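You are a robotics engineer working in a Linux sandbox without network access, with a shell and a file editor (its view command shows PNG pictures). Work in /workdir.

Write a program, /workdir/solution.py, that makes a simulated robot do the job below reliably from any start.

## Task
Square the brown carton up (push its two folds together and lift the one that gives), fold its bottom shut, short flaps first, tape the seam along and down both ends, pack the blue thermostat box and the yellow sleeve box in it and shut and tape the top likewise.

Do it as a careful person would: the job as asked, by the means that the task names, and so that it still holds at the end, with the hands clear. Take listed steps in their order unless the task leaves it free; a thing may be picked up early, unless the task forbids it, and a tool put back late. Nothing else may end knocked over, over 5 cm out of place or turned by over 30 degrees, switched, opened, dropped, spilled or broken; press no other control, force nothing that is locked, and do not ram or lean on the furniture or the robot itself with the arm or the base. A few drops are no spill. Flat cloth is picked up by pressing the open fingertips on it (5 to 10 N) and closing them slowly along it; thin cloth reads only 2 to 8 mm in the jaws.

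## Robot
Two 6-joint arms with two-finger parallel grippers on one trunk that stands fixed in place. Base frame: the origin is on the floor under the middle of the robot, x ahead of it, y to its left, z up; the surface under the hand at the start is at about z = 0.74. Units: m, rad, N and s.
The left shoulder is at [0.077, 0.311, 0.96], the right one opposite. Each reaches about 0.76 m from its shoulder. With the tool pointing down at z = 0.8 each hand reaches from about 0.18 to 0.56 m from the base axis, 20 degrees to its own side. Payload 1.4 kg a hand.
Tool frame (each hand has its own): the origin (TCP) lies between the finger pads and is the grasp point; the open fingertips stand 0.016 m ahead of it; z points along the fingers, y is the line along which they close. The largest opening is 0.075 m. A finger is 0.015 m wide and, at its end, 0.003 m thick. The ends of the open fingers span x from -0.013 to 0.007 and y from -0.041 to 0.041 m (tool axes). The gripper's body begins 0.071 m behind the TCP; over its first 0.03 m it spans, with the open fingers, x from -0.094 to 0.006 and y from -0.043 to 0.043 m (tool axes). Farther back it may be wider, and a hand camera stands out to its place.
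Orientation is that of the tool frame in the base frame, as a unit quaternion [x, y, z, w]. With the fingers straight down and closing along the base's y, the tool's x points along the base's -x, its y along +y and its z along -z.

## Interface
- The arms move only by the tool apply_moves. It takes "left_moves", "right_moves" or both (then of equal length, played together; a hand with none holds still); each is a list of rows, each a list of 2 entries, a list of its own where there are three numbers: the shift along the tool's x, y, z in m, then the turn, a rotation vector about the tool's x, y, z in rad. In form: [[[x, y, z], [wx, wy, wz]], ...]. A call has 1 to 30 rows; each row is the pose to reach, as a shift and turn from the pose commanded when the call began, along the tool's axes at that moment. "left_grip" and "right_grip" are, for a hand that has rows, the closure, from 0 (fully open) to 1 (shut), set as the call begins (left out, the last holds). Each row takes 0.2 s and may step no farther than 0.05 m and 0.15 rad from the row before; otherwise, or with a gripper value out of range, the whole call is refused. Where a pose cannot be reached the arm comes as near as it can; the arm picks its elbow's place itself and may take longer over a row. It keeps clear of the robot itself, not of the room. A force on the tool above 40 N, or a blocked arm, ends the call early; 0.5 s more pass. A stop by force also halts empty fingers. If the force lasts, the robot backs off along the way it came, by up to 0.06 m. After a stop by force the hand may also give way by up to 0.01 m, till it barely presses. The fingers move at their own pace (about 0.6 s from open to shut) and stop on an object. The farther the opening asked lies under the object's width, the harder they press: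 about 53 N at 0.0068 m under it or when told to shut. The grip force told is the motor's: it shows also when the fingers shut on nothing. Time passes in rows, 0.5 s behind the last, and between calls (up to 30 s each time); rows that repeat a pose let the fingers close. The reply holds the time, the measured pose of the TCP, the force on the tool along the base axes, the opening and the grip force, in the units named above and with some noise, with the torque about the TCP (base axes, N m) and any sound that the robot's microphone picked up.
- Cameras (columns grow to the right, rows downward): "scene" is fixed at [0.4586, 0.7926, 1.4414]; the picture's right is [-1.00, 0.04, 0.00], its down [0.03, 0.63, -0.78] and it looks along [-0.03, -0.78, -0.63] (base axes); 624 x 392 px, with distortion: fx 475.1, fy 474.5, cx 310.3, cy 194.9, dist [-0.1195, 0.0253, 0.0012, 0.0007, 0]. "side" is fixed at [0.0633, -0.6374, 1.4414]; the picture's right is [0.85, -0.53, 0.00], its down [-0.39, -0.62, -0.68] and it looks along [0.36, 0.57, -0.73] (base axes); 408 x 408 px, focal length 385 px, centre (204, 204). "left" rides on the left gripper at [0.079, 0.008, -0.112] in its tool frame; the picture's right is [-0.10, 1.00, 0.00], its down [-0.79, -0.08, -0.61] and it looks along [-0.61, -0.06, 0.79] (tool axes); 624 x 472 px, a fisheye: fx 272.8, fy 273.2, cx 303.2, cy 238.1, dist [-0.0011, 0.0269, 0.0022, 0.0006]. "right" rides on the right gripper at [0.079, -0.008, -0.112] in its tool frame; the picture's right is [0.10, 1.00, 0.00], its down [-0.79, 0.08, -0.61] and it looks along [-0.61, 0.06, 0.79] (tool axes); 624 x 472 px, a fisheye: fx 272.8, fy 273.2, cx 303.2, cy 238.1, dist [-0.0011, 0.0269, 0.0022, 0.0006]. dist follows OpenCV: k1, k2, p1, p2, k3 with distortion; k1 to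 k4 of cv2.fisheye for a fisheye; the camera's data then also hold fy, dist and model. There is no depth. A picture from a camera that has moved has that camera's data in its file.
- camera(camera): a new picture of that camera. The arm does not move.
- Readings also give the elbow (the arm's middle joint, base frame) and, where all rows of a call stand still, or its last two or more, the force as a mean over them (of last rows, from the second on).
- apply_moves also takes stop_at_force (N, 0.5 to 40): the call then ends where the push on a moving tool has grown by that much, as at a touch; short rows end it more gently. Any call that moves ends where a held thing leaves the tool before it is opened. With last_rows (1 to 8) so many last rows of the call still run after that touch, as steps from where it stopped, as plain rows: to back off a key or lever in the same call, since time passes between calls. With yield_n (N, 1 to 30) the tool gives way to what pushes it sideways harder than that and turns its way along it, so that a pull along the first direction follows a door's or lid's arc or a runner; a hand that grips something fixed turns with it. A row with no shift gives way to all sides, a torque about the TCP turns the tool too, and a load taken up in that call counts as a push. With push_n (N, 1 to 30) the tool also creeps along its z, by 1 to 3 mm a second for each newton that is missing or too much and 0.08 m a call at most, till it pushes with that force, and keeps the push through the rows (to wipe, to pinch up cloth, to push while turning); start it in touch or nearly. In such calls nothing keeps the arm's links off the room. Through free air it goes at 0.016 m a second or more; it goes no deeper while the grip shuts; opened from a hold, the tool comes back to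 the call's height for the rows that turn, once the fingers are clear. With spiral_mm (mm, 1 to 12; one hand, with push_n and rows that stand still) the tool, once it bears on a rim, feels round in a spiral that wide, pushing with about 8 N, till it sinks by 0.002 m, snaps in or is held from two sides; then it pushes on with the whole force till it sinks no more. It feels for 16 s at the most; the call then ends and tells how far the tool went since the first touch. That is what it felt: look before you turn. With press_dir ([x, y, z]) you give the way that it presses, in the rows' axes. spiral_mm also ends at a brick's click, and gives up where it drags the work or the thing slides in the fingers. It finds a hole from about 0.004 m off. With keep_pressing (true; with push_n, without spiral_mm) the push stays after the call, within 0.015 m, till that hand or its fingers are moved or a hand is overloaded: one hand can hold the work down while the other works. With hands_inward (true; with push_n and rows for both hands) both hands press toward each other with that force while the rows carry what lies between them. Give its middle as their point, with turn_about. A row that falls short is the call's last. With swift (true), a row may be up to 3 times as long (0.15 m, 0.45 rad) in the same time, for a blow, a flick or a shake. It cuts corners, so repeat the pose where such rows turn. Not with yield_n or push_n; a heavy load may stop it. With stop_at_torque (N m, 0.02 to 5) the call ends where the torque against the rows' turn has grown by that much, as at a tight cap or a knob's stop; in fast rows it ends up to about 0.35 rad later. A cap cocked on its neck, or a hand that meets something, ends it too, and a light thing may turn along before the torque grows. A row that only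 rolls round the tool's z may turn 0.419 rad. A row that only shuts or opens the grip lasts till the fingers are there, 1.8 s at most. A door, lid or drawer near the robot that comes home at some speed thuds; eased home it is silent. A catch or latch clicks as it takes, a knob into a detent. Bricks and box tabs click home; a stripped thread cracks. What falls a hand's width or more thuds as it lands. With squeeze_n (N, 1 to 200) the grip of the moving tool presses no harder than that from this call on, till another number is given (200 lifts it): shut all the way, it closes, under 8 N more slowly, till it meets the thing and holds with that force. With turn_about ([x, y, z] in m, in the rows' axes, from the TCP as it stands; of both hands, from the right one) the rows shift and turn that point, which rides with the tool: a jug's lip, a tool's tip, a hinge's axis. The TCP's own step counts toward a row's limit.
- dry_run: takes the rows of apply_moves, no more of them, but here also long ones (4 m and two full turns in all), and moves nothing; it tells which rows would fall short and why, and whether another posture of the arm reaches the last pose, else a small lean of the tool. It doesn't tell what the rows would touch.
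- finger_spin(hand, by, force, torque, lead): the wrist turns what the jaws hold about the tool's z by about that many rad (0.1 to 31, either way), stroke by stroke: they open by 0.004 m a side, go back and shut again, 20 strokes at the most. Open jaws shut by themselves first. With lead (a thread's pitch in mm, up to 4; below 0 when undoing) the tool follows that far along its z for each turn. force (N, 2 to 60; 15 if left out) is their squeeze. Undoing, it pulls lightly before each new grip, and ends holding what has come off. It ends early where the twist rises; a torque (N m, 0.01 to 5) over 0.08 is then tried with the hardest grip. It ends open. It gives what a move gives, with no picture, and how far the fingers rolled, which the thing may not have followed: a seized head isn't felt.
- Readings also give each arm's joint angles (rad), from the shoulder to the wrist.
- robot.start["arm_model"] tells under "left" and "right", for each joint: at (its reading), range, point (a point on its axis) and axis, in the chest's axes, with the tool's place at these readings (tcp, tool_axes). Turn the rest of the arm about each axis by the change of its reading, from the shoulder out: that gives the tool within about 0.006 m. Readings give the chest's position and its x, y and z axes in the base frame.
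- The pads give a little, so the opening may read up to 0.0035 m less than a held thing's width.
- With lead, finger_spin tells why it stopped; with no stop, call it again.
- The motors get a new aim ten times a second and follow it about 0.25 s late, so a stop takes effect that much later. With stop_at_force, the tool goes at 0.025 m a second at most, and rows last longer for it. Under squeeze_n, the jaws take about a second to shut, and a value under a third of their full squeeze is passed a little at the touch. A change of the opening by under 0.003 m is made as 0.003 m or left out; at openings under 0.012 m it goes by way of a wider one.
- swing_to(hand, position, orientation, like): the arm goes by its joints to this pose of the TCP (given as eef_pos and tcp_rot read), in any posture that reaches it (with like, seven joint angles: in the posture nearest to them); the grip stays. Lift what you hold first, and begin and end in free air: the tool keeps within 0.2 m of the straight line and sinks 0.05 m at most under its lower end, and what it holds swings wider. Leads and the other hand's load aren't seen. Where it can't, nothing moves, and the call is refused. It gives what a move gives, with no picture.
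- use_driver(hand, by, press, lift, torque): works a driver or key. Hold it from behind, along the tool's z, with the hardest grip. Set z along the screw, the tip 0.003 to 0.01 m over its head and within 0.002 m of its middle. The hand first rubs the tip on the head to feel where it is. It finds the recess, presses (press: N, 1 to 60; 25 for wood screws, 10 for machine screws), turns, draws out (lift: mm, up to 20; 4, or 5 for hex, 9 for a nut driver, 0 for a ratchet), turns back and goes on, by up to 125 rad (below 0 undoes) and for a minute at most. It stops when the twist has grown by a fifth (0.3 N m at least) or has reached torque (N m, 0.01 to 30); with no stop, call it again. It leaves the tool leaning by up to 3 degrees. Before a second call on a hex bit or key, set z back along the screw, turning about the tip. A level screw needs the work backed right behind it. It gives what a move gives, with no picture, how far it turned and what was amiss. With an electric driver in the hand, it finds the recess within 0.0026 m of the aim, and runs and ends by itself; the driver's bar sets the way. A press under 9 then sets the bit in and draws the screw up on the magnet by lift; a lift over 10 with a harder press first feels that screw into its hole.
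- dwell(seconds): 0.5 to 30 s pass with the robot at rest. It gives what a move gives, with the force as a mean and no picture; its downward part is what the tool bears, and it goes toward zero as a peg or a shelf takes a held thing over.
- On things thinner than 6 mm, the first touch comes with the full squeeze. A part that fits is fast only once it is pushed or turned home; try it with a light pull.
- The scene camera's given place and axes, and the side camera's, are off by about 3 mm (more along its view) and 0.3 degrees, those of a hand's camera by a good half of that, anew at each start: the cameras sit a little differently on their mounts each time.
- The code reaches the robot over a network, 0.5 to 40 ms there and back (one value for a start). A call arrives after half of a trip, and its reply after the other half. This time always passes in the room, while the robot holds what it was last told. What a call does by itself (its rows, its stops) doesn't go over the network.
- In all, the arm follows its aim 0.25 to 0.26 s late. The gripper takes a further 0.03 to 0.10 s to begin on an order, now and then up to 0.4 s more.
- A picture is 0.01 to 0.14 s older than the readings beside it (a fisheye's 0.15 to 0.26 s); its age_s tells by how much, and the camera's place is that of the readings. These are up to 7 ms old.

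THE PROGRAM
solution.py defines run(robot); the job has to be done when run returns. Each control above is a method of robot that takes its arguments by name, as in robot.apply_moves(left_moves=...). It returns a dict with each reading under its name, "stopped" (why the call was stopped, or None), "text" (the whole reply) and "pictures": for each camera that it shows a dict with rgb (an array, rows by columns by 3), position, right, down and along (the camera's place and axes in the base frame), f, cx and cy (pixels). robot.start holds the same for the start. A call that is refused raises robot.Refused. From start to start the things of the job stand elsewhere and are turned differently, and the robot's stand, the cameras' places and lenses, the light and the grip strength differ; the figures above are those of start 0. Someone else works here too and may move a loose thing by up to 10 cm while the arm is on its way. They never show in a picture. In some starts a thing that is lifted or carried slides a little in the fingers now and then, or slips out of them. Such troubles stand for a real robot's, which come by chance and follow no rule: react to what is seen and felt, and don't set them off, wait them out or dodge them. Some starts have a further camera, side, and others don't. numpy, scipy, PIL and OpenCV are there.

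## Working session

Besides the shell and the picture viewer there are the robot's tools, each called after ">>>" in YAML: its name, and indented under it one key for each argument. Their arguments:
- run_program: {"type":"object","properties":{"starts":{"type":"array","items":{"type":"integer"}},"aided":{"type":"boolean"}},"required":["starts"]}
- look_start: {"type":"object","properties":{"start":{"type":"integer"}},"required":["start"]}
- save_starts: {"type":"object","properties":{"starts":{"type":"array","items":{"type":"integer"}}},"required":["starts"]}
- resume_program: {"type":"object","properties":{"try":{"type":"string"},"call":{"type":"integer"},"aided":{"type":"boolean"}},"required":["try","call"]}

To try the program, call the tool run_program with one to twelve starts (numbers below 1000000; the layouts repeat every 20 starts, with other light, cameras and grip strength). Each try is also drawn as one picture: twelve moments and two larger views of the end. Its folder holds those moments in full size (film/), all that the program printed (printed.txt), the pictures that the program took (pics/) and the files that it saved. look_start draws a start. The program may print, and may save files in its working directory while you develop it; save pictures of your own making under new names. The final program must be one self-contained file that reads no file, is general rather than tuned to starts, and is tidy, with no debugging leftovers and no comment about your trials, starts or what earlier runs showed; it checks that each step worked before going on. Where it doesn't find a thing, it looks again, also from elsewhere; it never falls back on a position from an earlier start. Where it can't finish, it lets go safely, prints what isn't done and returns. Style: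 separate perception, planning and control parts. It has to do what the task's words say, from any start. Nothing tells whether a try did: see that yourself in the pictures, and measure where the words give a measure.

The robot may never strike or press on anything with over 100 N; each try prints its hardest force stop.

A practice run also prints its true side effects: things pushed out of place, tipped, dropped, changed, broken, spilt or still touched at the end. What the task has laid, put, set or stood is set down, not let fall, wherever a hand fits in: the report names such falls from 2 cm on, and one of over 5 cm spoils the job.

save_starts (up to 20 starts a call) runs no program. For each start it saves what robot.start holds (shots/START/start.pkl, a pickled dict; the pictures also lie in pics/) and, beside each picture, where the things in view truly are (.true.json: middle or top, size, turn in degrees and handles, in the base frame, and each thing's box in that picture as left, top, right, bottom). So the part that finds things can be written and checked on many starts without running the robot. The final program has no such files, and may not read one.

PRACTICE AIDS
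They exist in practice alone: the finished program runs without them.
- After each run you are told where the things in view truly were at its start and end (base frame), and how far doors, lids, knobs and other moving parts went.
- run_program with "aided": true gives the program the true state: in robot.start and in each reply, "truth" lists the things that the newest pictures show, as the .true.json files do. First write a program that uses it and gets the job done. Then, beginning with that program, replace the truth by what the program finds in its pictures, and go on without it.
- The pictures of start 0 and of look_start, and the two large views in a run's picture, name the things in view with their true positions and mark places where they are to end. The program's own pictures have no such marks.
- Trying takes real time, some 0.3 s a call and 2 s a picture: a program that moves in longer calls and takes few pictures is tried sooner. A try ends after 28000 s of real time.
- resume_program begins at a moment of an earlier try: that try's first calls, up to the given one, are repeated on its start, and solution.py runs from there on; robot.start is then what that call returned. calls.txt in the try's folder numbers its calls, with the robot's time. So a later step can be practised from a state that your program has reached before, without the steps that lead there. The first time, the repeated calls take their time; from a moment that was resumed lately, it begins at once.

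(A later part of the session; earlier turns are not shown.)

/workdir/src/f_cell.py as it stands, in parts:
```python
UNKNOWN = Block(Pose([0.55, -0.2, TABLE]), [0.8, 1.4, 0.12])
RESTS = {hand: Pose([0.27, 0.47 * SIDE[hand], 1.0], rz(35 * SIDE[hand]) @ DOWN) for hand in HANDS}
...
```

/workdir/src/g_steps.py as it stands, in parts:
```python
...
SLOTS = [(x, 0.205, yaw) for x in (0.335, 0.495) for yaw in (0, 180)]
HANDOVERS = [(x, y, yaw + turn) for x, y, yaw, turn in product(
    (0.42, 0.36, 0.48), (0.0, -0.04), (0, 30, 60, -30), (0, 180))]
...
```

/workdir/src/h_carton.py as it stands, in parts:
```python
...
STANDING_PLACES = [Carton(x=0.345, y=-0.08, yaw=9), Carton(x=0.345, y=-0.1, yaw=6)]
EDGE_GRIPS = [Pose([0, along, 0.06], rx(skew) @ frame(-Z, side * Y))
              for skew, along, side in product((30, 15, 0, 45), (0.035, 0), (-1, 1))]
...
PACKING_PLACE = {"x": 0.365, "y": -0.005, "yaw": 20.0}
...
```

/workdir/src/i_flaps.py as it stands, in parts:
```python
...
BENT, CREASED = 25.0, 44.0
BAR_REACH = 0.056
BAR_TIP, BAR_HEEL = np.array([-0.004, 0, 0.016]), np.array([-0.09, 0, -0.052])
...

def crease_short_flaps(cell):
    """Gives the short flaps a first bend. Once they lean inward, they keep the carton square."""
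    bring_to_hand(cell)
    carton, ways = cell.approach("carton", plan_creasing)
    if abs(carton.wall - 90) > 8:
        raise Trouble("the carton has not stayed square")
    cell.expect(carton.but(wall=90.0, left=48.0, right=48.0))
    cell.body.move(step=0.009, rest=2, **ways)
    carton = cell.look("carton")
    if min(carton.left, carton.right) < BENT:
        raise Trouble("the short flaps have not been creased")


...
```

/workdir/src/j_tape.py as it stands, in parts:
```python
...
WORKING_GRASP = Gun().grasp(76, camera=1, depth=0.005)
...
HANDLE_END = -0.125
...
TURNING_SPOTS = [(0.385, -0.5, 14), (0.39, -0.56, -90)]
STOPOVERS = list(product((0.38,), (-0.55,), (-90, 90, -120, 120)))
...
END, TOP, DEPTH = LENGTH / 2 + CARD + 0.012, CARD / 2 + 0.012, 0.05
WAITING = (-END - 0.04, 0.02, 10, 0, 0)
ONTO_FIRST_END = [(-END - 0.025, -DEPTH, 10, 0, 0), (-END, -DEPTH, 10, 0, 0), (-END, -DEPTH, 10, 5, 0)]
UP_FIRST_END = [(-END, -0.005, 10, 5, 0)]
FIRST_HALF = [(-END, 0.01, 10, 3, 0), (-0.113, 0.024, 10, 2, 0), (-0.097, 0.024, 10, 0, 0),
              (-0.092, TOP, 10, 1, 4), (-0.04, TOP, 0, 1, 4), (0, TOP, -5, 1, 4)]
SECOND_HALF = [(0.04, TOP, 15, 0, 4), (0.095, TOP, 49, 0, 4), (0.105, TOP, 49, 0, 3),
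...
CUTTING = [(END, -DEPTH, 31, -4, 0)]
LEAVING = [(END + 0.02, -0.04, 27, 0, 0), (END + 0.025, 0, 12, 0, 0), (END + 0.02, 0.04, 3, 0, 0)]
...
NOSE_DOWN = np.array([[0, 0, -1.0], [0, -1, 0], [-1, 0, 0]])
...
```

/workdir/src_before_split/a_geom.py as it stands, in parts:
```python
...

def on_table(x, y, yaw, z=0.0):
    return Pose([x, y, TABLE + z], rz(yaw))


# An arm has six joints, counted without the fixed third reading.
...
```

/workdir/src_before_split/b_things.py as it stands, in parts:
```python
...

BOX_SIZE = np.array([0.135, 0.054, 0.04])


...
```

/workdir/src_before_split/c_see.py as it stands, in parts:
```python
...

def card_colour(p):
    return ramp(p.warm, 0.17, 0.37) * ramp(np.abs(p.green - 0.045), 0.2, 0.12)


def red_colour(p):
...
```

```bash
cd /workdir && cat src/h_carton.py
```

```text
# ---------------------------------------------------------------------------------------------
# The job: the carton
# ---------------------------------------------------------------------------------------------

def drawn_back(cell, carton, gap=0.015):
    """The carton, as much nearer to the robot as it needs to be to keep off the leaflet."""
    if "leaflet" not in cell.things:
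        return carton
    corners = cell.things["leaflet"].board.inv() @ carton.hull().corners()
    return carton.but(x=carton.x - max(0, (corners[:, 0].max() + gap) / cos(28)))


def flat_place(cell):
    return max((drawn_back(cell, FLAT.but(x=0.42, y=-0.145, yaw=yaw)) for yaw in (-15, -8, 0)),
               key=lambda carton: carton.x - 0.001 * carton.yaw)


def sliding_way(carton, goal, hand, azimuth, dip, x):
    R = frame(heading(azimuth, dip), -X)
    spots = [carton.base.toward(goal.base, share) @ [x, 0.13 * SIDE[hand], 0.009]
             for share in np.linspace(0, 1, 5)]
    drag = 2.5 * unit(spots[-1] - spots[0])
    return ([tip_at(spots[0] + 0.05 * Z, R), tip_at(spots[0], R), pressing(spots[0], R, -7 * Z)]
            + [pressing(spot, R, drag - 7 * Z) for spot in spots[1:]]
            + [tip_at(spots[-1], R), tip_at(spots[-1] + 0.06 * Z, R)])


def plan_sliding(cell, carton, goal):
    rooms, what = cell.rooms("carton"), "slide the carton"
    left = choose((sliding_way(carton, goal, "left", *style)
                   for style in product((-60, -80), (60, 50, 40), (0, -0.03, 0.03, 0.07))),
                  lambda way: ease(rooms, {"left": way[1:]}), what, 0.025)
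    right = choose((sliding_way(carton, goal, "right", *style)
                    for style in product((30, 90, 140), (75, 60), (0, 0.03, 0.06))),
                   lambda way: ease(rooms, {"left": left[1:], "right": way[1:]}), what, 0.022)
    return from_first({"left": left, "right": right})


def slide_into_place(cell):
    """Drags the flat carton, with a fingertip of each hand, to where it can be worked on."""
    body, goal = cell.body, flat_place(cell)
    for allowed in (0.02, 0.025, 0.035):
        if cell.things["carton"].moved_from(goal) < allowed:
            return
        _, ways = cell.approach("carton", plan_sliding, goal)
        cell.expect(goal)
        body.move(step=0.012, rest=2, **{hand: way[:3] for hand, way in ways.items()})
        body.move(step=0.012, rest=2, **{hand: way[3:-2] for hand, way in ways.items()})
        body.move(rest=3, **{hand: way[-2:] for hand, way in ways.items()})
        cell.look("carton")
    if cell.things["carton"].moved_from(goal) > 0.04:
        raise Trouble("the flat carton does not slide")


class Folds:
    """The poses in which the edges of the fingertips bear right on the lying carton's two folds.
    Only there does a squeeze open it. 'lag' is how much higher each hand feels the table."""

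    def __init__(self, carton):
        self.front = carton.base @ Pose(Y * (WIDTH * cos(carton.wall) + LENGTH) / 2)
        self.lag = dict.fromkeys(HANDS, 0.0)

    def edge(self, hand, spot, force):
        R = self.front.R @ frame(heading(-80, 37) if hand == "left" else heading(85, 45), -X)
        tip = self.front.raised(self.lag[hand]) @ spot - 0.003 * R[:, 1] * np.sign(R[2, 1])
        return pressing(tip, R, self.front.R @ force)

    @staticmethod
    def chord(wall):
        return np.array([0, -LENGTH - WIDTH * cos(wall), CARD + WIDTH * sin(wall)])

    def left(self, push=0.0, out=0.0, down=0.0):
        return self.edge("left", [0, out, 0.0048], [0, -push, -down])

    def right(self, wall, push=0.0, out=0.0):
        chord = self.chord(wall)
        return self.edge("right", chord - out * Y, -push * unit(chord))

    def squeezing(self, walls, push):
        return {"left": [self.left(0.8 * push, down=3)], "right": [self.right(w, push) for w in walls]}

    def astride(self, wall, push=0.0, out=0.0):
        """The right hand's half-open jaws astride the raised fold, with a tip on either wall."""
        dip, opening = max(45, wall / 2), OPEN * (1 - AJAR)
        R, depth = self.front.R @ frame(heading(85, dip), -X), opening * cos(dip)
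        inward = depth / np.tan(max(wall, dip) * DEG) + opening * sin(dip) / 2
        tips = self.front @ (self.chord(wall) + [0, inward - out, (CARD - depth) / 2])
        return pressing(tips, R, push * R[:, 2])

    def outside(self, wall, pose):
        """How far a pose of the right hand is outside the fold of a carton that is open so far."""
        return (pose.p - self.right(wall).p) @ self.front.R @ unit(self.chord(wall))


def plan_opening(_cell, carton):
    folds = Folds(carton)
    return {"left": folds.left(out=0.025).raised(0.04),
            "right": folds.right(carton.wall, out=0.025).raised(0.035)}, folds


def plan_creasing_walls(_cell, carton):
    folds = Folds(carton)
    return {"left": folds.left(out=0.025).raised(0.02),
            "right": folds.astride(carton.wall, out=0.06).raised(0.01)}, folds


def set_tips_to_folds(cell):
    """Feels for the table beside the folds, and closes in on them."""
    carton, folds = cell.approach("carton", plan_opening)
    body, wall = cell.body, carton.wall
    touches = {"left": folds.left(out=0.018, down=2),
               "right": folds.edge("right", folds.chord(wall) * Y + [0, -0.018, 0.0042], -2 * Z)}
    body.move(step=0.012, rest=3, **{hand: [p, p.raised(-0.005)] for hand, p in touches.items()})
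    folds.lag = {hand: body.pose(hand).p[2] - pose.p[2] for hand, pose in touches.items()}
    log('lag', folds.lag) #dev
    if max(folds.lag.values()) > 0.005:
        body.move(rest=2, **{hand: [pose.raised(0.06)] for hand, pose in touches.items()})
        for name in [*BOXES, "tape gun"]:
            cell.look(name)
        raise Trouble("something lies in the way beside the carton")
    body.move(step=0.005, rest=2, left=[folds.left(0, 0.01, 1), folds.left(0, 0.002, 2)],
              right=[folds.right(wall, out=0.018), folds.right(wall, out=0.008)])
    body.move(step=0.005, rest=2, **folds.squeezing([wall], 6))
    return carton, folds


def open_carton(cell):
    """Pushes the flat carton's two folds together and lifts the right one as it gives."""
    flat, folds = set_tips_to_folds(cell)
    body, wall, rest = cell.body, 40, flat.wall
    cell.expect(flat, flat.sheared(25.0, "near"))
    with suppress(Stopped):
        body.move(step=0.008, rest=2, **folds.squeezing(np.linspace(flat.wall, wall, 6), 8))
        for push in (11, 14, 17, 20, 24):
            if folds.outside(wall, body.pose("right")) > 0.008:
                body.move(step=0.004, rest=3, **folds.squeezing([wall], push))
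    tell('half'); log(folds.outside(wall, body.pose("right"))) #dev
    opened = cell.measure([flat.sheared(wall, "near")], cell.eyes.take("scene", *HANDS), 0.01, 5)
    if opened and opened.wall > 25:
        body.move(step=0.015, **folds.squeezing(np.linspace(wall, 85, 6), 3))
        wall, rest = 85, 36.0
    body.move(step=0.02, **folds.squeezing(np.linspace(wall, rest - 2, 6), 1))
    body.move(rest=2, left=[folds.left(out=0.025).raised(0.02)],
              right=[folds.right(rest, out=0.03), folds.right(rest, out=0.04).raised(0.02)])
    cell.expect(flat.sheared(max(rest, 10.0), "near"))
    cell.look("carton")


def crease_walls(cell):
    """Takes the raised fold on until the walls are bent well past square, since they spring back.
    The left fingertip keeps the carton from sliding until the wall leans over it."""
    body, (carton, folds) = cell.body, cell.approach("carton", plan_creasing_walls)
    cell.expect(carton.sheared(64.0, "near"))
    body.grip(["right"], AJAR, rows=2)
    body.move(step=0.01, left=[folds.left(out=0.008), folds.left(down=3)],
              right=[folds.astride(carton.wall, out=0.014).raised(0.009)]
              + [folds.astride(wall, 2) for wall in np.linspace(carton.wall, 110, 8)])
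    tell('110') #dev
    body.move(step=0.008, rest=4, right=[folds.astride(wall, 3) for wall in (117, 124, 131)],
              left=[folds.left(out=out).raised(0.4 * out) for out in (0, 0.015, 0.06)])
    tell('far') #dev
    body.move(step=0.02, rest=2, left=[folds.left(out=0.1).raised(0.08)],
              right=[folds.astride(wall) for wall in np.linspace(132, 58, 8)]
              + [folds.astride(58).backed(0.06)])
    cell.look("carton")


def make_room_for_folds(cell):
    clear_the_table(cell)
    if cell.things["carton"].moved_from(flat_place(cell)) > 0.04:
        slide_into_place(cell)
    if not out_of_the_way(cell.things["tape gun"].base):
        lay_gun_ready(cell)


def square_up(cell):
    """Walls that spring back far have not been bent enough to stay square."""
    for wanted in (60, 58, 55, 52):
        if cell.things["carton"].wall < 5:
            make_room_for_folds(cell)
        if cell.things["carton"].wall < 15:
            open_carton(cell)
        if cell.things["carton"].wall >= 15:
            crease_walls(cell)
        if cell.things["carton"].wall > wanted:
            return
    raise Trouble("the carton has not opened")


def pinch_card(cell, hand):
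    """Shuts a hand on a flap. Returns whether it has it."""
    cell.engaged.add(hand)
    cell.body.grip([hand], 1, rows=6)
    return 0.0012 < cell.body.opening[hand] < 0.012


def release_card(cell, hand):
    """Opens a hand on a flap and draws it off along its fingers."""
    body = cell.body
    pose = body.pose(hand)
    body.move(grip=AJAR, rest=3, **{hand: [pose]})
    body.move(step=0.012, rest=2, **{hand: [pose.backed(0.06)]})
    cell.engaged.discard(hand)


STANDING_PLACES = [Carton(x=0.345, y=-0.08, yaw=9), Carton(x=0.345, y=-0.1, yaw=6)]
EDGE_GRIPS = [Pose([0, along, 0.06], rx(skew) @ frame(-Z, side * Y))
              for skew, along, side in product((30, 15, 0, 45), (0.035, 0), (-1, 1))]


def tipping(carton, goal, first_bend, grip):
    """The right hand's poses that take the lying carton's upper flap and stand it up as the goal."""
    edge = np.array([-WIDTH * sin(carton.wall) / 2 - CARD, 0, -HEIGHT / 2 - FLAP])
    hinge = carton.pose.inv() @ carton.hinge("far")
    poses = []
    for angle, bend in ((0, first_bend), (20, first_bend - 17), (45, 0), (60, 0), (75, -3), (90, -5)):
        share = min(angle / 60, 1)
        R = rz(carton.yaw + share * (goal.yaw - carton.yaw)) @ ry(angle - 90)
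        foot = (1 - share) * (carton.pose @ edge) + share * (goal.pose @ edge)
        poses.append(Pose(foot - R @ edge, R) @ hinge @ Pose(R=ry(bend)) @ grip)
    low = poses[0].raised(0.012 - 0.06 * sin(first_bend))
    return [low.shifted(-0.04 * carton.base.R[:, 0]), low] + poses


def plan_standing_up(cell, carton):
    wide, shut = cell.rooms("carton", opening=OPEN), cell.rooms("carton")
    goals = [place.sheared(carton.wall, "far") for place in STANDING_PLACES]
    goal, way = choose(
        ((goal, tipping(carton, goal, bend, grip))
         for goal, bend, grip in product(goals, (32, 45, 55), EDGE_GRIPS)),
        lambda o: min(ease(wide, {"right": o[1][:3]}), ease(shut, {"right": o[1][3:]})),
        "stand the carton up", 0.022)
    return {"right": way[0]}, (goal, way)


def stand_up(cell):
    """Takes the lying carton by its upper flap and stands it on its far end. The hand holds on."""
    body = cell.body
    _, (goal, way) = cell.approach("carton", plan_standing_up, grip=0)
    body.move(step=0.01, right=way[:3])
    if not pinch_card(cell, "right"):
        raise Trouble("the upper flap is not between the fingers")
    cell.expect(goal)
    body.move(step=0.012, turn=2.5, right=way[3:], rest=3)
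    body.relax("right")
    tell('stood') #dev


def plan_drawing_in(cell, carton):
    rooms = cell.rooms("carton", opening=OPEN)
    goal = carton.at(STANDING_PLACES[0].sheared(carton.wall, "far").base)
    first, last = (c.flap("far", carton.far) for c in (carton, goal))
    grips = [Pose(grip.p, ry(-lean) @ grip.R) for lean in (0, 12) for grip in EDGE_GRIPS]
    way = choose(([(first @ grip).backed(0.05), first @ grip, last @ grip] for grip in grips),
                 lambda w: ease(rooms, {"right": w}), "take the far flap", 0.015, -0.005)
    return {"right": way[0]}, (goal, way)


def draw_into_place(cell):
    """Takes the standing carton by its far flap and slides it into its place. The hand holds on."""
    _, (goal, way) = cell.approach("carton", plan_drawing_in, grip=0)
    cell.body.move(step=0.01, right=way[:2])
    if not pinch_card(cell, "right"):
        raise Trouble("the far flap is not between the fingers")
    cell.expect(goal)
    cell.body.move(step=0.01, turn=2.5, rest=3, right=way[2:])


def truing_way(carton, goal, style):
    """The left fingertip's poses that push the near wall along until the walls are at the goal."""
    def push(wall, out=0.0):
        point = carton.sheared(wall, "far").walls()["left"][1] @ [0.005 + out, 0.05, 0.03]
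        return tip_at(point, carton.base.R @ frame(heading(*style), -X))

    return [push(carton.wall, 0.035)] + [push(wall) for wall in np.linspace(carton.wall, goal, 6)]


def plan_truing(cell, carton):
    if carton.lying:
        raise Trouble("the carton has not stood up")
    rooms, held = cell.rooms("carton"), [cell.body.pose("right")] * 7
    style = choose(product((-80, -65, -50), (35, 25, 45)),
                   lambda s: ease(rooms, {"left": truing_way(carton, 110, s), "right": held}),
                   "square the carton")
    return {"left": truing_way(carton, 90, style)[0]}, style


def true_up(cell):
    """While the right hand holds the far flap, the left fingertip pushes the near wall along until
    the carton stays square."""
    body, (carton, style) = cell.body, cell.approach("carton", plan_truing, eyes=HANDS)
    for goal in (96.0, 100.0, 108.0, 116.0):
        if carton.wall > 95:
            back = carton.base.R[:, 1] * WIDTH * cos(carton.wall)
            cell.expect(carton.sheared(90.0, "near"))
            body.move(step=0.006, rest=2, right=[body.pose("right").shifted(back)])
        elif carton.wall < 86:
            cell.expect(carton.sheared(90.0, "far"))
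            body.move(step=0.01, rest=3, left=truing_way(carton, goal, style))
            tell(f'pushed {goal:.0f}') #dev
            way_back = truing_way(carton.sheared(75, "far"), goal, style)[::-1]
            body.move(step=0.012, rest=2, left=way_back)
        else:
            break
        carton = cell.look("carton")
    release_card(cell, "right")
    tell('free') #dev
    if abs(carton.wall - 90) > 8:
        raise Trouble("the carton does not stay square")


def stand_bottom_up(cell):
    (stand_up if cell.things["carton"].lying else draw_into_place)(cell)
    true_up(cell)


def between_tips(hand, pivot, yaw, pitch, force=0.0, out=0.0):
    """A fingertip on the carton's end wall, on the line along the seam through a pivot."""
    outward = rz(yaw) @ Y * SIDE[hand]
    R = rz(yaw) @ ry(-pitch) @ frame([0, -SIDE[hand], -1], -X)
    return pressing(pivot + outward * (LENGTH / 2 + 0.004 + out), R, -force * outward)


def squeezing_way(hand, stages):
    """A hand's poses that squeeze the carton, take it through stages (pivot, yaw, pitch) and let
    it go."""
    way = [between_tips(hand, *stages[0], 0, out) for out in (0.035, 0.005)]
    for a, b in zip(stages, stages[1:]):
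        way += [between_tips(hand, *[u + share * (v - u) for u, v in zip(a, b)], 7)
                for share in (0, 0.33, 0.67)]
    return way + [between_tips(hand, *stages[-1], force, out)
                  for force, out in ((7, 0), (0, 0.003), (0, 0.035))]


def plan_squeezing(cell, options):
    """Each hand picks its own from these lists of stages."""
    rooms = cell.rooms("carton")
    return from_first({hand: choose((squeezing_way(hand, stages) for stages in options),
                                    lambda way: ease(rooms, {hand: way}),
                                    "take the carton between them", 0.012) for hand in HANDS})


def plan_rolling(cell, carton, goal, landed, spot, goal_spot):
    """Takes the carton by a spot on the near side of its end walls, and rolls it a quarter turn
    away from the robot; its weight swings it the way that the hands turn. Then it is slid from
    where it has landed to its goal."""
    first, down, last = carton.pose @ spot, landed.pose @ goal_spot, goal.pose @ goal_spot
    corners = (carton.hull().corners() - first) @ carton.base.R
    radius = np.hypot(corners[:, 0].max(), corners[:, 2].min())
    ready = np.array([np.clip(first[0], 0.365, 0.39), down[1], first[2]])
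    high = np.array([down[0] - 0.42 * radius, down[1], TABLE + radius + 0.01])
    return plan_squeezing(cell, [
        [(first, carton.yaw, pitch), (ready, 0, 52 - spared), (high, 0, 20), (high, 0, spared - 12),
         ((high + down) / 2 + 0.005 * Z, 0, spared - 12), (down, 0, spared - 12),
         (last, goal.yaw, 5)]
        for spared in (0, 4, 8) for pitch in (52 - spared, 38, 24, 10)])


def plan_shifting(cell, carton, goal):
    return plan_squeezing(cell, [[(c.pose @ [0, 0, 0.015], c.yaw, pitch) for c in (carton, goal)]
                                 for pitch in (10, 24, -5)])


def squeeze_along(cell, plan, goal, *arguments, others=()):
    """Takes the carton between two fingertips to a goal. Returns what it has become, which may
    also be one of the others."""
    body, (_, ways) = cell.body, cell.approach("carton", plan, goal, *arguments)
    cell.expect(goal, *others)
    body.move(step=0.006, rest=2, **{hand: way[:3] for hand, way in ways.items()})
    body.move(step=0.01, turn=3, rest=2, **{hand: way[3:-2] for hand, way in ways.items()})
    tell('rolled') #dev
    body.move(step=0.008, rest=2, **{hand: way[-2:] for hand, way in ways.items()})
    return cell.look("carton")


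def shift(cell, **place):
    """Slides the upright carton to a place, unless it is about there."""
    goal = drawn_back(cell, cell.things["carton"].but(**place))
    if goal.moved_from(cell.things["carton"]) > 0.025:
        squeeze_along(cell, plan_shifting, goal)


PACKING_PLACE = {"x": 0.365, "y": -0.005, "yaw": 20.0}


def bring_to_hand(cell):
    """Sees to it that the carton stands square, and where its flaps can be folded."""
    carton = cell.things["carton"]
    if carton.upright:
        shift(cell, **PACKING_PLACE)
    elif abs(carton.wall - 90) > 8 or carton.moved_from(STANDING_PLACES[0]) > 0.045:
        cell.rest("left")
        stand_bottom_up(cell)


def turn_over(cell):
    """Rolls the carton from its top flaps onto its side, and from there onto its taped bottom."""
    carton = cell.things["carton"]
    lying = drawn_back(cell, Carton(lying=True, under=90.0, x=0.43, y=-0.05))
    upright = drawn_back(cell, Carton(under=90.0, x=0.42, y=-0.05))
    goal = drawn_back(cell, upright.but(**PACKING_PLACE))
    if carton.under < 45:
        carton = squeeze_along(cell, plan_rolling, lying, lying, [-0.04, 0, -0.009],
                               [0.04, 0, 0.009], others=[upright])
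    if carton.lying:
        carton = squeeze_along(cell, plan_rolling, goal, upright, [0, 0, 0.033], [0, 0, 0.033])
    if not carton.upright:
        raise Trouble("the carton has not rolled over")
```

```bash
cd /workdir && cat src/j_tape.py src/z_dev.py
```

```text
# ---------------------------------------------------------------------------------------------
# The job: tape
# ---------------------------------------------------------------------------------------------

# The gun is moved with the camera toward its handle's end, and used with it toward the nose.
MOVING_GRASPS = [Gun().grasp(dip) for dip in (62, 52, 42)]
WORKING_GRASP = Gun().grasp(76, camera=1, depth=0.005)


def gun_ease(cell, places, grasps, hand="right"):
    rooms = cell.rooms("tape gun", opening=OPEN)
    return min(grasp_ease(rooms, hand, place @ grasp) for place, grasp in product(places, grasps))


def plan_gun_move(cell, gun, hand, place):
    return choose(MOVING_GRASPS, lambda grasp: gun_ease(cell, [gun.base, place], [grasp], hand),
                  "move the tape gun", 0.01, -0.03), place


def plan_using_gun(_cell, gun, _hand):
    return WORKING_GRASP, gun.base


def move_gun(cell, place):
    take(cell, "right", "tape gun", plan_gun_move, place)
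    start, grasp = cell.taken_from["right"], cell.held["right"].base.inv()
    cell.body.move(step=0.012, turn=4, rest=2, right=[
        start.toward(place, share).raised(0.014) @ grasp for share in np.linspace(0, 1, 4)])
    set_down(cell, "right", place)


HANDLE_END = -0.125
GUN_SPOTS = list(product((0.42, 0.38), (-0.6, -0.55), (20, 45, -20)))
TURNING_SPOTS = [(0.385, -0.5, 14), (0.39, -0.56, -90)]
STOPOVERS = list(product((0.38,), (-0.55,), (-90, 90, -120, 120)))


def plan_turning_over(cell, gun, hand):
    """A grasp, and the poses that lift the gun, roll it by half a turn and lower it again."""
    def way(grasp, roll):
        up = [gun.base @ grasp.shifted([x, 0, z])
              for x, z in ((0, 0), (0, 0.1), (0.005, 0.18), (0.06, 0.235), (0.06, 0.26))]
        half_turn = [up[-1] @ Pose(R=rz(roll * share)) for share in (0.25, 0.5, 0.75)]
        return up + half_turn + [pose @ Pose(R=rz(roll)) for pose in up[::-1]]

    rooms = cell.rooms("tape gun", opening=OPEN)
    grasps = [gun.grasp(62, camera, HANDLE_END, 0) for camera in (-1, 1)]
    options = [(grasp, way(grasp, roll)) for grasp in grasps for roll in (180, -180)]
    return choose(options, lambda o: ease(rooms, {hand: o[1]}), "turn the tape gun over")


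def turn_gun_over(cell):
    """Takes a gun that lies upside down by the end of its handle, so lightly that it swivels
    between the fingertips and hangs along them."""
    body, way = cell.body, take(cell, "right", "tape gun", plan_turning_over)
    body.grip(["right"], 1, 18)
    body.move(step=0.012, rest=2, right=way[1:])
    gun = cell.held["right"].but(rolled=180 - cell.held["right"].rolled)
    place = Pose(way[-1].p, cell.taken_from["right"].R) @ Pose(-gun.grasp(90, 1, HANDLE_END).p)
    cell.held["right"] = gun.at(way[-1].inv() @ place)
    cell.alternatives += let_go(cell, "right").fallen()
    body.move(step=0.02, rest=2, right=[hover(way[-1])])
    cell.look("tape gun", ("right",))


def fetch_gun(cell):
    """Brings a gun that has fallen back to the right of the table, and the right way up."""
    for _ in range(8):
        gun = cell.things["tape gun"]
        if not gun.rolled and gun.y < -0.48 and max(
                gun_ease(cell, [gun.base], [grasp]) for grasp in MOVING_GRASPS) > -0.015:
            return
        spots = TURNING_SPOTS if gun.rolled else GUN_SPOTS
        if gun.rolled == 180 and any(gun.base.near(on_table(*spot), 0.02, 8) for spot in spots):
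            turn_gun_over(cell)
        else:
            advance(cell, [gun], ("right", spots), ("right", STOPOVERS), ("left", HANDOVERS))
    raise Trouble("the tape gun cannot be fetched")


def out_of_the_way(place):
    """Whether the gun leaves room there for a hand beside the flat carton."""
    return (place @ ROLL)[1] < -0.545


def ready_place(cell, gun):
    """The nearest place where the hand can take the gun the way that it is used."""
    spots = product(np.arange(0.36, 0.5, 0.03), np.arange(-0.64, -0.5, 0.03), (35, 45, 55))
    spots = sorted(spots, key=lambda s: np.hypot(s[0] - gun.x, s[1] - gun.y) + 0.001 * s[2])
    places = filter(out_of_the_way, (on_table(*spot) for spot in spots))
    grasps = [MOVING_GRASPS[0], WORKING_GRASP]
    return choose(places, lambda place: gun_ease(cell, [place], grasps), "turn the tape gun")


def home_place(cell):
    """Where the gun was found or, if that is at the end of the reach, a little nearer."""
    home = cell.homes["tape gun"]
    nearer = (home @ Pose(R=rz(-10))).shifted([-0.016, 0.016, 0])
    return choose((home.toward(nearer, share) for share in (0, 0.5, 1)),
                  lambda p: gun_ease(cell, [p], MOVING_GRASPS[:1]), "put the gun back", 0.005, -1)


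def lay_gun_ready(cell):
    cell.look("tape gun", ("right",))
    fetch_gun(cell)
    for _ in range(3):
        gun = cell.things["tape gun"]
        if out_of_the_way(gun.base) and gun_ease(cell, [gun.base], [WORKING_GRASP]) > 0.01:
            return
        move_gun(cell, ready_place(cell, gun))
    raise Trouble("the tape gun does not lie so that it can be used")


def put_gun_back(cell):
    if "tape gun" not in cell.homes:
        return
    fetch_gun(cell)
    place = home_place(cell)
    for allowed in (0.012, 0.015, 0.02):
        if cell.things["tape gun"].base.near(place, allowed, 10):
            return
        move_gun(cell, place)
    raise Trouble("the tape gun is not back in its place")


# The roller's path, as (along the seam, above the rim, lean of the gun, push along, push down).
END, TOP, DEPTH = LENGTH / 2 + CARD + 0.012, CARD / 2 + 0.012, 0.05
WAITING = (-END - 0.04, 0.02, 10, 0, 0)
ONTO_FIRST_END = [(-END - 0.025, -DEPTH, 10, 0, 0), (-END, -DEPTH, 10, 0, 0), (-END, -DEPTH, 10, 5, 0)]
UP_FIRST_END = [(-END, -0.005, 10, 5, 0)]
FIRST_HALF = [(-END, 0.01, 10, 3, 0), (-0.113, 0.024, 10, 2, 0), (-0.097, 0.024, 10, 0, 0),
              (-0.092, TOP, 10, 1, 4), (-0.04, TOP, 0, 1, 4), (0, TOP, -5, 1, 4)]
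SECOND_HALF = [(0.04, TOP, 15, 0, 4), (0.095, TOP, 49, 0, 4), (0.105, TOP, 49, 0, 3),
               (0.117, TOP, 49, 0, 0), (END + 0.005, 0.006, 49, 0, 0), (END + 0.003, -0.013, 49, 0, 0),
               (END, -0.014, 49, -5, 0), (END, -DEPTH, 49, -5, 0)]
CUTTING = [(END, -DEPTH, 31, -4, 0)]
LEAVING = [(END + 0.02, -0.04, 27, 0, 0), (END + 0.025, 0, 12, 0, 0), (END + 0.02, 0.04, 3, 0, 0)]
FULL_TAIL, LEAST_TAIL, TAPE_CONTRAST = 0.047, 0.03, 0.12
NOSE_DOWN = np.array([[0, 0, -1.0], [0, -1, 0], [-1, 0, 0]])


def roller_way(carton, held, path):
    """The right hand's poses that take the roller of the gun it holds along a path."""
    rim, way = carton.rim, []
    for y, z, lean, along, down in path:
        R, roller = rim.R @ rx(-lean) @ NOSE_DOWN, rim @ [-0.003, y, z]
        pose = Pose(roller - R @ ROLLER, R) @ held.base.inv()
        way.append(Press(pose, rim.R @ [0, along, -down], roller))
    return way


def holding(carton, azimuth, height, force=0.0):
    """The left fingers' sloping edge across the seam, ahead of the roller."""
    R, point = carton.rim.R @ frame(heading(azimuth, 56), Z), carton.rim @ [0, 0.06, height]
    return Press(Pose(point - R @ (BAR_TIP + BAR_HEEL) / 2, R), -force * Z, point)


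def keeping(carton, azimuth, height, force=0.0):
    """The left fingertip on the far flap, beside the roller's path."""
    R = carton.rim.R @ frame(heading(azimuth, 47), Z)
    return pressing(carton.rim @ [0.056, 0.072, height], R, -force * Z)


def taping_styles(cell, carton):
    """How easy it is to tape a carton, and the best styles of holding and of keeping it."""
    held = Gun(origin=Pose()).at(WORKING_GRASP.inv())
    rooms = {"left": cell.room("left", ["carton"], 0.0, alone=True),
             "right": cell.room("right", ["carton"], 0.022, held, alone=True)}
    first = roller_way(carton, held, [WAITING, ONTO_FIRST_END[0], FIRST_HALF[-2]])
    last = roller_way(carton, held, [*SECOND_HALF[:2], SECOND_HALF[4], SECOND_HALF[-1], *LEAVING])
    hold = max((ease(rooms, {"right": first, "left": [holding(carton, style, height)
                                                      for height in (0.075, 0, 0)]}), style)
               for style in range(-163, -145, 3))
    keep = max((ease(rooms, {"right": last, "left": [keeping(carton, style, 0)] * len(last)}), style)
               for style in range(-154, -133, 4))
    return min(hold[0], keep[0]), hold[1], keep[1]


def taping_place(cell, pitch):
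    carton = cell.things["carton"].but(near=CREASED, far=CREASED)
    rooms = cell.rooms("carton")

    def there(spot):
        return drawn_back(cell, carton.at(on_table(*spot)), 0.01)

    def rate(spot):
        leaving = [flap_grip(there(spot), "left", CREASED, pitch, back=back) for back in (0, 0.06)]
        return min(taping_styles(cell, there(spot))[0], ease(rooms, {"left": leaving}))

    spots = product((0.395, 0.41), (-0.1, -0.08, -0.12, -0.14), (39, 42, 36, 33, 30))
    return there(choose(spots, rate, "tape the carton", 0.019, -0.012)).base


def plan_holding(cell, carton):
    _, hold, keep = taping_styles(cell, carton)
    log('styles', _, hold, keep) #dev
    return {"left": holding(carton, hold, 0.085)}, (hold, keep)


def hold_flaps_shut(cell):
    """Presses both long flaps down with the left hand. Returns the styles of taping."""
    carton, (hold, keep) = cell.approach("carton", plan_holding, eyes=HANDS)
    stages = ((0.065, 0), (0.05, 2), (0.035, 6), (0.02, 10), (0.002, 13))
    way = [holding(carton, hold, *stage) for stage in stages]
    cell.engaged.add("left")
    cell.things["carton"] = carton.but(**dict.fromkeys(FLAPS, 90.0))
    cell.body.move(step=0.008, rest=3, left=way)
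    log('held', cell.body.pose("left").p - way[-1].p) #dev
    if abs(cell.body.pose("left").p[2] - way[-1].p[2]) > 0.025:
        raise Trouble("the long flaps have not gone down flat")
    cell.look("carton")
    return hold, keep


def lay_tape(cell, hold, keep):
    """Rolls the tape up one end, along the seam and down the other end, and cuts it there."""
    body, carton = cell.body, cell.things["carton"]
    cell.travel("right", roller_way(carton, cell.held["right"], [WAITING])[0])
    held = feel_and_look(cell, "right")

    def roll(path, step=0.005, rest=0):
        body.heard = ""
        body.move(step=step, turn=3, rest=rest, right=roller_way(carton, held, path))
        tell_gun(carton, path[-1]) #dev
        return body.heard

    roll([WAITING] + ONTO_FIRST_END[:1], 0.015)
    roll(ONTO_FIRST_END[1:], rest=3)
    if "rip" not in roll(UP_FIRST_END):
        raise Trouble("the tape does not catch on the carton")
    roll(FIRST_HALF, 0.006)
    body.move(step=0.012, rest=2, left=[holding(carton, hold, height) for height in (0.002, 0.025)] + [
        keeping(carton, keep, *stage) for stage in ((0.025, 0), (0.003, 0), (0.003, 10))])
    roll(SECOND_HALF[:2])
    roll(SECOND_HALF[2:])
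    if "snap" not in roll(CUTTING, rest=3):
        raise Trouble("the tape has not been cut")
    body.move(step=0.015, right=roller_way(carton, held, LEAVING))
    body.move(step=0.015, left=[keeping(carton, keep, 0.003),
                                keeping(carton, keep, 0.04).shifted(0.02 * carton.rim.R[:, 0])])
    cell.engaged.discard("left")


def tape_holds(cell, tail):
    """Whether the tape lies along the seam and reaches so far down both ends. Each hand looks at
    its end, from low down and then, if that leaves a doubt, from above."""
    carton, pictures = cell.things["carton"], []
    cell.body.grip(HANDS, 1)
    for out, up in ((0.4, -0.13), (0.22, 0.2)):
        for hand, side in SIDE.items():
            end, place = carton.rim @ np.array([[0, side * LENGTH / 2, -0.03], [0, side * out, up]])
            with suppress(Trouble):
                pictures += cell.view(hand, end, place, near=0.14, steepness=15, aside=0.65)
        pictures += cell.eyes.take(*cell.eyes.fixed)
        carton = cell.things["carton"] = cell.measure([carton, carton.sprung()], pictures) or carton
        contrast = tape_contrast(carton, pictures, tail)
        log('tape', np.round(contrast * 100)) #dev
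        if (contrast > TAPE_CONTRAST).all():
            break
    seen = np.isfinite(contrast)
    return carton.shut and seen.any() and (contrast[seen] > TAPE_CONTRAST).all()


def tape_seam(cell):
    """Lays a strip of tape. A seam that is shut already gets another only if it needs it."""
    again = cell.things["carton"].shut
    if again and tape_holds(cell, FULL_TAIL):
        return
    lay_gun_ready(cell)
    hold, keep = hold_flaps_shut(cell)
    place = take(cell, "right", "tape gun", plan_using_gun)
    lift(cell, "right", 0.045)
    lay_tape(cell, hold, keep)
    put(cell, "right", place)
    if not tape_holds(cell, LEAST_TAIL if again else FULL_TAIL):
        raise Trouble("the tape does not stick all along")


# ---------------------------------------------------------------------------------------------
# The job: packing
# ---------------------------------------------------------------------------------------------

def floor(cell):
    """The height of what the next box is set on."""
    return 2 * CARD + len(cell.packed) * BOX_SIZE[2]


def way_in(carton, height, across=0.0):
    """The left hand's poses down into the carton. It is as long as the carton, so it goes in
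    upright and along the seam."""
    return [carton.base @ Pose([across, -0.003, z], rz(-90) @ ry(-tilt) @ DOWN)
            for z, tilt in ((0.24, 14), (0.16, 5), (0.11, 0), (height, 0))]


def plan_going_in(_cell, carton):
    return from_first({"left": way_in(carton, 0.04)})


def go_over_carton(cell, grip=None):
    carton, ways = cell.approach("carton", plan_going_in, grip=grip, eyes=HANDS)
    if any(cell.barred("left", cell.body.arms["left"].joints(pose)) for pose in ways["left"]):
        cell.rest("right")
    return carton


def find_inside(cell, box):
    """The box as it lies in the carton, if the left hand sees it there from above."""
    pictures = cell.eyes.take("left")
    guess = box.at(cell.things["carton"].base @ Pose(Z * floor(cell), rz(90)))
    guess, scores = search(guess, pictures, 0.05, 50)
    log('inside', scores) #dev
    return cell.measure([guess], pictures, 0.01, 5) or guess if scores[0] > 0.25 else None


def take_from_inside(cell, name):
    """Lifts a box that has fallen into the carton. Returns whether the fingers have got it."""
    carton, box = go_over_carton(cell, 0.05), cell.things[name]
    across = (carton.base.inv() @ box.base).p[0]
    if abs(across) > 0.025:
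        return False
    way = way_in(carton, floor(cell) + 0.038, np.clip(across, -0.015, 0.015))
    cell.body.move(step=0.008, rest=2, left=way)
    grasp = box.base.inv() @ way[-1]
    got = close_on(cell, "left", name, Pose(grasp.p * [1, 0, 1], rz(180) @ DOWN))
    cell.body.move(step=0.012, rest=2, left=way[2::-1])
    return got


def plan_packing(cell, box, hand):
    rooms = cell.rooms(box.name, opening=OPEN)
    return choose(box.grasps((0,), (0,)), lambda grasp: ease(rooms, {hand: [box.base @ grasp]}),
                  f"take the {box.name}"), None


def lower_into_carton(cell):
    """Sets the box in the left hand down in the middle of the carton, on the one before."""
    carton = go_over_carton(cell)
    lowest = feel_and_look(cell, "left").blocks()[0].corners()[:, 2].max()
    way = way_in(carton, floor(cell) + lowest - 0.002)
    cell.body.move(step=0.012, rest=3, left=way)
    tell('in') #dev
    if cell.body.pose("left").p[2] > way[-1].p[2] + 0.018:
        raise Trouble("a box does not go down into the carton")
    box = let_go(cell, "left", 0.12)
    cell.body.move(step=0.015, rest=2, left=way[2::-1])
    tell('out', 'left'); log(_D['truth'].get(box.name)) #dev
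    if not find_inside(cell, box):
        cell.lost[box.name] = "left"
        raise Trouble(f"the {box.name} is not to be seen in the carton")


def pack_box(cell, name):
    box = cell.things[name]
    if box.z > 0:
        take_from_inside(cell, name)
    else:
        if box.on_side or not possible(plan_packing, cell, box, "left"):
            shift(cell, x=0.365, y=-0.1, yaw=5.0)
            clear_the_table(cell)
        shift(cell, **PACKING_PLACE)
        middle = cell.things["carton"].rim.p
        cell.go_to_view("right", middle, middle + [0, -0.4, 0.22], near=0.38, far=0.5, steepness=20)
        take(cell, "left", name, plan_packing)
        lift(cell, "left", 0.035)
    if cell.held["left"]:
        lower_into_carton(cell)
    cell.packed.append(cell.things.pop(name).name)


def pack(cell):
    """Packs the nearer box first, so that none is carried over the other."""
    boxes = [cell.things[name] for name in BOXES if name not in cell.packed]
    for box in sorted(boxes, key=lambda box: (box.z == 0, box.x)):
        pack_box(cell, box.name)


# ---- development harness
import pickle as _pk, time as _time, traceback as _tb, os as _os
np.set_printoptions(precision=3, suppress=True, linewidth=170, legacy='1.25')
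_LOG = open('log.txt', 'w'); _JL = open('joints.txt', 'w'); _D = dict(k=0, truth={}, fresh=set(), t0=_time.time(), nfit=0, clock=0)
def log(*a): print(*[round(x, 3) if isinstance(x, float) else x for x in a], file=_LOG, flush=True)
class _Robot:
    def __init__(s, r): s._r = r; s.Refused = r.Refused; s.start = r.start; _note(r.start)
    def __getattr__(s, name):
        def call(**a):
            _D['k'] += 1; r = getattr(s._r, name)(**a)
            if name != 'camera': _D['fresh'] = set(); _D['clock'] = r.get('clock', 0)
            else: r['pictures'][a['camera']]['call'] = _D['k']
            _note(r); return r
        return call
def _note(r):
    for t in r.get('truth') or []:
        n = t['name'].replace('brown carton ', ''); _D['truth'][n] = t; _D['fresh'].add(n)
def log_move(body, rows, r):
    o = f" [{_D['k']}] t={r.get('clock', 0):.0f}"
    for h in rows:
        a, m = body.aims[h], body.readings[h]
        if h + '_moment' in r and 'mock' not in _os.getcwd(): print(_D['k'], int(h == 'right'), int(bool(body.carried[h])), *IDEAL[h].joints(a), *body.q[h], *r[h + '_wrist_force'], *r[h + '_moment'], file=_JL, flush=True)
        o += f" {h[0]} {body.pose(h).p} e{np.round((m.p - a.p) * 1e3)} {a.apart(m)[1]:.1f}d F{np.round(r[h + '_wrist_force'])} w{body.opening[h]:.3f}"
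    log(o)
    extra = [l for l in r['text'].split('\n') if l and not l.startswith(('clock', 'left_', 'right_', 'chest', 'left joints', 'right joints', 'stops so far'))]
    if extra: log('   TEXT', str(extra)[:200])
def _true(thing):
    T, F = _D['truth'], _D['fresh']
    if thing.name != 'carton':
        n = 'red tape gun' if thing.name == 'tape gun' else thing.name
        if n not in F: return ''
        t = T[n]; c = thing.base @ (Z * t['size'][2] / 2); o = f"err {np.round((c - t['centre']) * 1e3)} yaw {wrap(thing.base.yaw - t['yaw'], 180):.1f} tilt {t['tilt']}"
        if 'handles' in t: o += f" handle {np.round((thing.base @ [-.0933, -.017, .029] - t['handles'][0]) * 1e3)}"
        return o
    W = {k: w.p for k, (_, w) in thing.walls().items()}; o = ''
    for n in ('brown carton', 'back wall', 'left wall', 'right wall'):
        if n in F:
            c = np.array(T[n]['centre']); k = min(W, key=lambda k: np.linalg.norm(W[k] - c)); o += f" {k[0]}{np.round((W[k] - c) * 1e3).astype(int)}"
    return o + ' | ' + ' '.join('%s=%.0f' % (''.join(w[0] for w in k.split()), T[k]['now']) for k in sorted(F) if 'now' in T[k] and (abs(T[k]['now']) > 4 and k not in ('back wall', 'right wall')))
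def tell(tag='', cam='scene'):
    if 'mock' in _os.getcwd(): return
    _D['robot'].camera(camera=cam); T, F = _D['truth'], _D['fresh']; c = T.get('brown carton', {}) if 'brown carton' in F else {}
    log(f"T [{_D['k']}] {tag}", c.get('centre'), c.get('yaw'), c.get('tilt'), ' '.join('%s=%.0f' % (''.join(w[0] for w in k.split()), T[k]['now']) for k in sorted(F) if 'now' in T[k] and (abs(T[k]['now']) > 2.5 and k not in ('back wall',))))
def tell_gun(carton, stage):
    if 'mock' in _os.getcwd(): return
    tell(stage); T = _D['truth']; t = T['red tape gun']
    if 'red tape gun' not in _D['fresh']: return
    c = np.array(t['centre']); d = c - t['handles'][0]; Q = Q0 = carton.rim.R @ rx(-stage[2]) @ NOSE_DOWN
    for _ in range(3): Q = from_rotvec(np.cross(unit(Q @ [.0933, .017, 0]), unit(d))) @ Q
    w = [np.array(T[k]['centre']) for k in ('left wall', 'right wall')]; m = carton.rim.inv() @ np.mean(w, axis=0)
    log('   roller', np.round((carton.rim.inv() @ (c + Q @ [.1415, -.05, 0])) * 1e3), 'tilt', np.round(carton.rim.R.T @ to_rotvec(Q @ Q0.T) / DEG, 1), 'carton', np.round((m + Z * HEIGHT / 2) * 1e3))
def log_fit(fit):
    t = fit.thing; _D['nfit'] += 1
    log(f"# [{_D['k']}] fit{_D['nfit']} {t.name[:6]} q={fit.quality:.2f}", ' '.join(f"{p.name[:2]}{m}/{s}" for p, m, s in zip(fit.pictures, fit.match, fit.seen)),
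        ' '.join(f"{k}={getattr(t, k):.3f}" if k in 'xyz' else f"{k}={getattr(t, k):.0f}" for k in fit.names), f"sd{max(fit.errors.get('x', 0), fit.errors.get('y', 0)) * 1e3:.1f}", _true(t))
    pics = [dict(name=p.name, data={k: v for k, v in p.data.items() if k != 'rgb'}, camera=p.camera, doubt=p.doubt, spheres=p.spheres, screens=p.screens, usable=np.packbits(p.usable > .5)) for p in fit.pictures]
    _dump(dict(thing=t, guess=fit.guess, doubts=dict(zip(fit.names, fit.scale)), pics=pics, cameras=fit.cameras, truth={k: _D['truth'][k] for k in _D['fresh']}), 'fit%d.pkl' % _D['nfit'])
class _P(_pk.Pickler):
    def persistent_id(s, o):
        if isinstance(o, _Robot): return 'robot'
        if isinstance(o, type) and globals().get(o.__name__) is o and o.__module__ == Pose.__module__: return o.__name__
        if o is IDEAL['left']: return 'left'
        if o is IDEAL['right']: return 'right'
class _U(_pk.Unpickler):
    def persistent_load(s, n): return _D.get('robot') if n == 'robot' else IDEAL[n] if n in IDEAL else globals()[n]
def _dump(o, f):
    with open(f, 'wb') as h: _P(h).dump(o)
STEPS = sum(JOB.values(), [])
def run(robot):
    robot = _D['robot'] = _Robot(robot); first = 0
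    if RESUME:
        r = robot._r.dwell(seconds=0.5); q = np.delete(r['left_joint angles'] + r['right_joint angles'], [2, 9]); first = RESUME[1]
        cell, _D['k'], _D['truth'] = min((_U(open('/workdir/runs/%s/step%d.pkl' % (d, first), 'rb')).load() for d in RESUME[0]),
                                         key=lambda c: np.abs(np.r_[c[0].body.q['left'], c[0].body.q['right']] - q).sum()); _D['k'] += 1
        cell.__dict__ = {**Cell(_pk.load(open('/workdir/shots/0/start.pkl', 'rb')) and type('R', (), dict(start=_pk.load(open('/workdir/shots/0/start.pkl', 'rb'))))).__dict__, **cell.__dict__}
    else: cell = Cell(robot)
    for i, step in enumerate(STEPS + [None]):
        if i < first: continue
        _dump((cell, _D['k'], _D['truth']), 'step%d.pkl' % i)
        log(f"== step {i} {getattr(step, '__name__', 'end')} at call {_D['k']} t={_D['clock']:.0f} real={_time.time() - _D['t0']:.0f}")
        if step is None or i == LAST: break
        try: do_step(cell, step) if 'do_step' in globals() else step(cell)
        except Exception as e:
            log('!!', repr(e), '' if isinstance(e, Trouble) else _tb.format_exc()); print('failed in', step.__name__, repr(e)[:100]); break
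    if 'mock' not in _os.getcwd():
        for c in ('scene', 'left', 'right'): robot.camera(camera=c)
```

```bash
cd /workdir && rm -rf src_before_move && cp -r src src_before_move && cat > dev/move_defs.py <<'E'
import ast, glob, os, re
chunks, order = {}, {}
for f in sorted(glob.glob('src_before_move/[e-j]_*.py')):
    src = open(f).read(); lines = src.split('\n'); order[f] = []
    for node in ast.parse(src).body:
        name = node.name if hasattr(node, 'name') else (node.targets[0].id if isinstance(node.targets[0], ast.Name) else node.targets[0].elts[0].id)
        a = node.lineno - 1
        while a > 0 and lines[a - 1].startswith('#'): a -= 1
        chunks[name] = ('\n'.join(lines[a:node.end_lineno]), not hasattr(node, 'name')); order[f].append(name)
used = set()
def head(t): return '# ' + '-' * 93 + '\n# ' + t + '\n# ' + '-' * 93
def build(items):
    out, last = '', None
    for it in items:
        if it.startswith('#'): text, kind = it, 'head'
        else:
            assert it not in used, it
            used.add(it); text, const = chunks[it]; kind = 'const' if const else 'def'
        if last is None: sep = '\n\n'
        elif last == 'head': sep = '\n\n'
        elif last == 'const' and kind == 'const': sep = '\n'
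        else: sep = '\n\n\n'
        out += sep + text; last = kind
    return out + '\n'
W = str.split
ways = ([head("Planning: the hands' ways for loose things")] + W('from_first possible tip_at pressing hover grasp_ease plan_taking SLOTS HANDOVERS in_slot plan_move plan_laying_flat plan_raking')
  + [head('Planning: squaring the carton up, moving it and turning it over')]
  + W('drawn_back flat_place sliding_way plan_sliding Folds plan_opening plan_creasing_walls STANDING_PLACES EDGE_GRIPS tipping plan_standing_up plan_drawing_in truing_way plan_truing PACKING_PLACE between_tips squeezing_way plan_squeezing plan_rolling plan_shifting')
  + [head('Planning: flaps')] + W('LONG_FLAP BENT BAR_REACH BAR_TIP creasing_ways plan_creasing short_flap_ways plan_short_flaps flap_grip long_flap_way plan_long_flap')
  + [head('Planning: the tape gun and the tape')] + W('MOVING_GRASPS WORKING_GRASP HANDLE_END GUN_SPOTS TURNING_SPOTS STOPOVERS gun_ease plan_gun_move plan_using_gun plan_turning_over out_of_the_way ready_place home_place END WAITING ONTO_FIRST_END UP_FIRST_END FIRST_HALF SECOND_HALF CUTTING LEAVING NOSE_DOWN roller_way holding keeping taping_styles taping_place plan_holding')
  + [head('Planning: packing')] + W('floor way_in plan_going_in plan_packing'))
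for f in glob.glob('src/[e-j]_*.py'): os.remove(f)
open('src/e_ways.py', 'w').write(build(ways))
open('src/f_control.py', 'w').write(build([head('Control')] + W('Stopped Body UNKNOWN RESTS Cell')))
s = open('src_before_move/c_see.py').read()
s = s.replace('\n\n\ndef card_colour', '\n' + build(W('camera_pose Eyes')) + '\n\ndef card_colour'); open('src/c_see.py', 'w').write(s)
s = open('src_before_move/a_geom.py').read()
s = s.replace('\n\n\ndef on_table', '\n' + build(['Press']) + '\n\ndef on_table'); open('src/a_geom.py', 'w').write(s)
s = open('src_before_move/b_things.py').read()
s = s.replace('BOX_SIZE = np.array', chunks['BOXES'][0] + '\nBOX_SIZE = np.array') + '\n\n' + chunks['FLAT'][0] + '\n'; used |= {'BOXES', 'FLAT'}; open('src/b_things.py', 'w').write(s)
def rest(f, heads):
    items = []
    for n in order['src_before_move/' + f]:
        if n in heads: items.append(head(heads[n]))
        if n not in used: items.append(n)
    open('src/' + f, 'w').write(build(items))
rest('g_steps.py', {'survey': 'Steps: getting ready', 'close_on': 'Steps: taking, putting and moving loose things'})
rest('h_carton.py', {'slide_into_place': 'Steps: squaring the carton up, moving it and turning it over'})
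rest('i_flaps.py', {'crease_short_flaps': 'Steps: flaps'})
rest('j_tape.py', {'move_gun': 'Steps: the tape gun and the tape', 'go_over_carton': 'Steps: packing'})
print(set(chunks) - used)
E
python3 dev/move_defs.py; wc -l src/*.py; dev/build.sh -; (for k in 17 4; do OMP_NUM_THREADS=1 python3 dev/mock3.py $k & done; wait); for k in 17 4; do diff <(sed 's/real=.*//' /tmp/mock/$k/log.txt) <(sed 's/real=.*//' /tmp/ref/$k.txt) | wc -l; done; grep -v '#dev$' src/[a-y]_*.py -n | awk -F: '{l=$0; sub(/^[^:]*:[^:]*:/,"",l); if (length(l)>100) print $1":"$2": "length(l)}'
```

```text
set()
   328 src/a_geom.py
   279 src/b_things.py
   412 src/c_see.py
   172 src/d_plan.py
   549 src/e_ways.py
   264 src/f_control.py
   196 src/g_steps.py
   215 src/h_carton.py
    89 src/i_flaps.py
   222 src/j_tape.py
   119 src/y_run.py
    88 src/z_dev.py
  2933 total
start 17 226 calls 677 s robot 27 s cpu {'margin': (0.05, 22), 'fixed': (0.012, 133, 'left'), 'arms': (0.013, 208)}
start 4 210 calls 613 s robot 30 s cpu {'margin': (0.02, 163), 'fixed': (-0.004, 168, 'left'), 'arms': (0.015, 98)}
0
0
src/a_geom.py:321: 104
src/c_see.py:137: 102
src/c_see.py:324: 102
src/c_see.py:385: 101
src/d_plan.py:20: 101
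src/d_plan.py:28: 104
src/d_plan.py:53: 102
src/d_plan.py:123: 101
src/e_ways.py:165: 103
src/e_ways.py:198: 101
src/e_ways.py:202: 102
src/e_ways.py:456: 103
src/e_ways.py:461: 103
src/e_ways.py:500: 101
src/f_control.py:98: 101
src/f_control.py:151: 104
src/j_tape.py:102: 103
```

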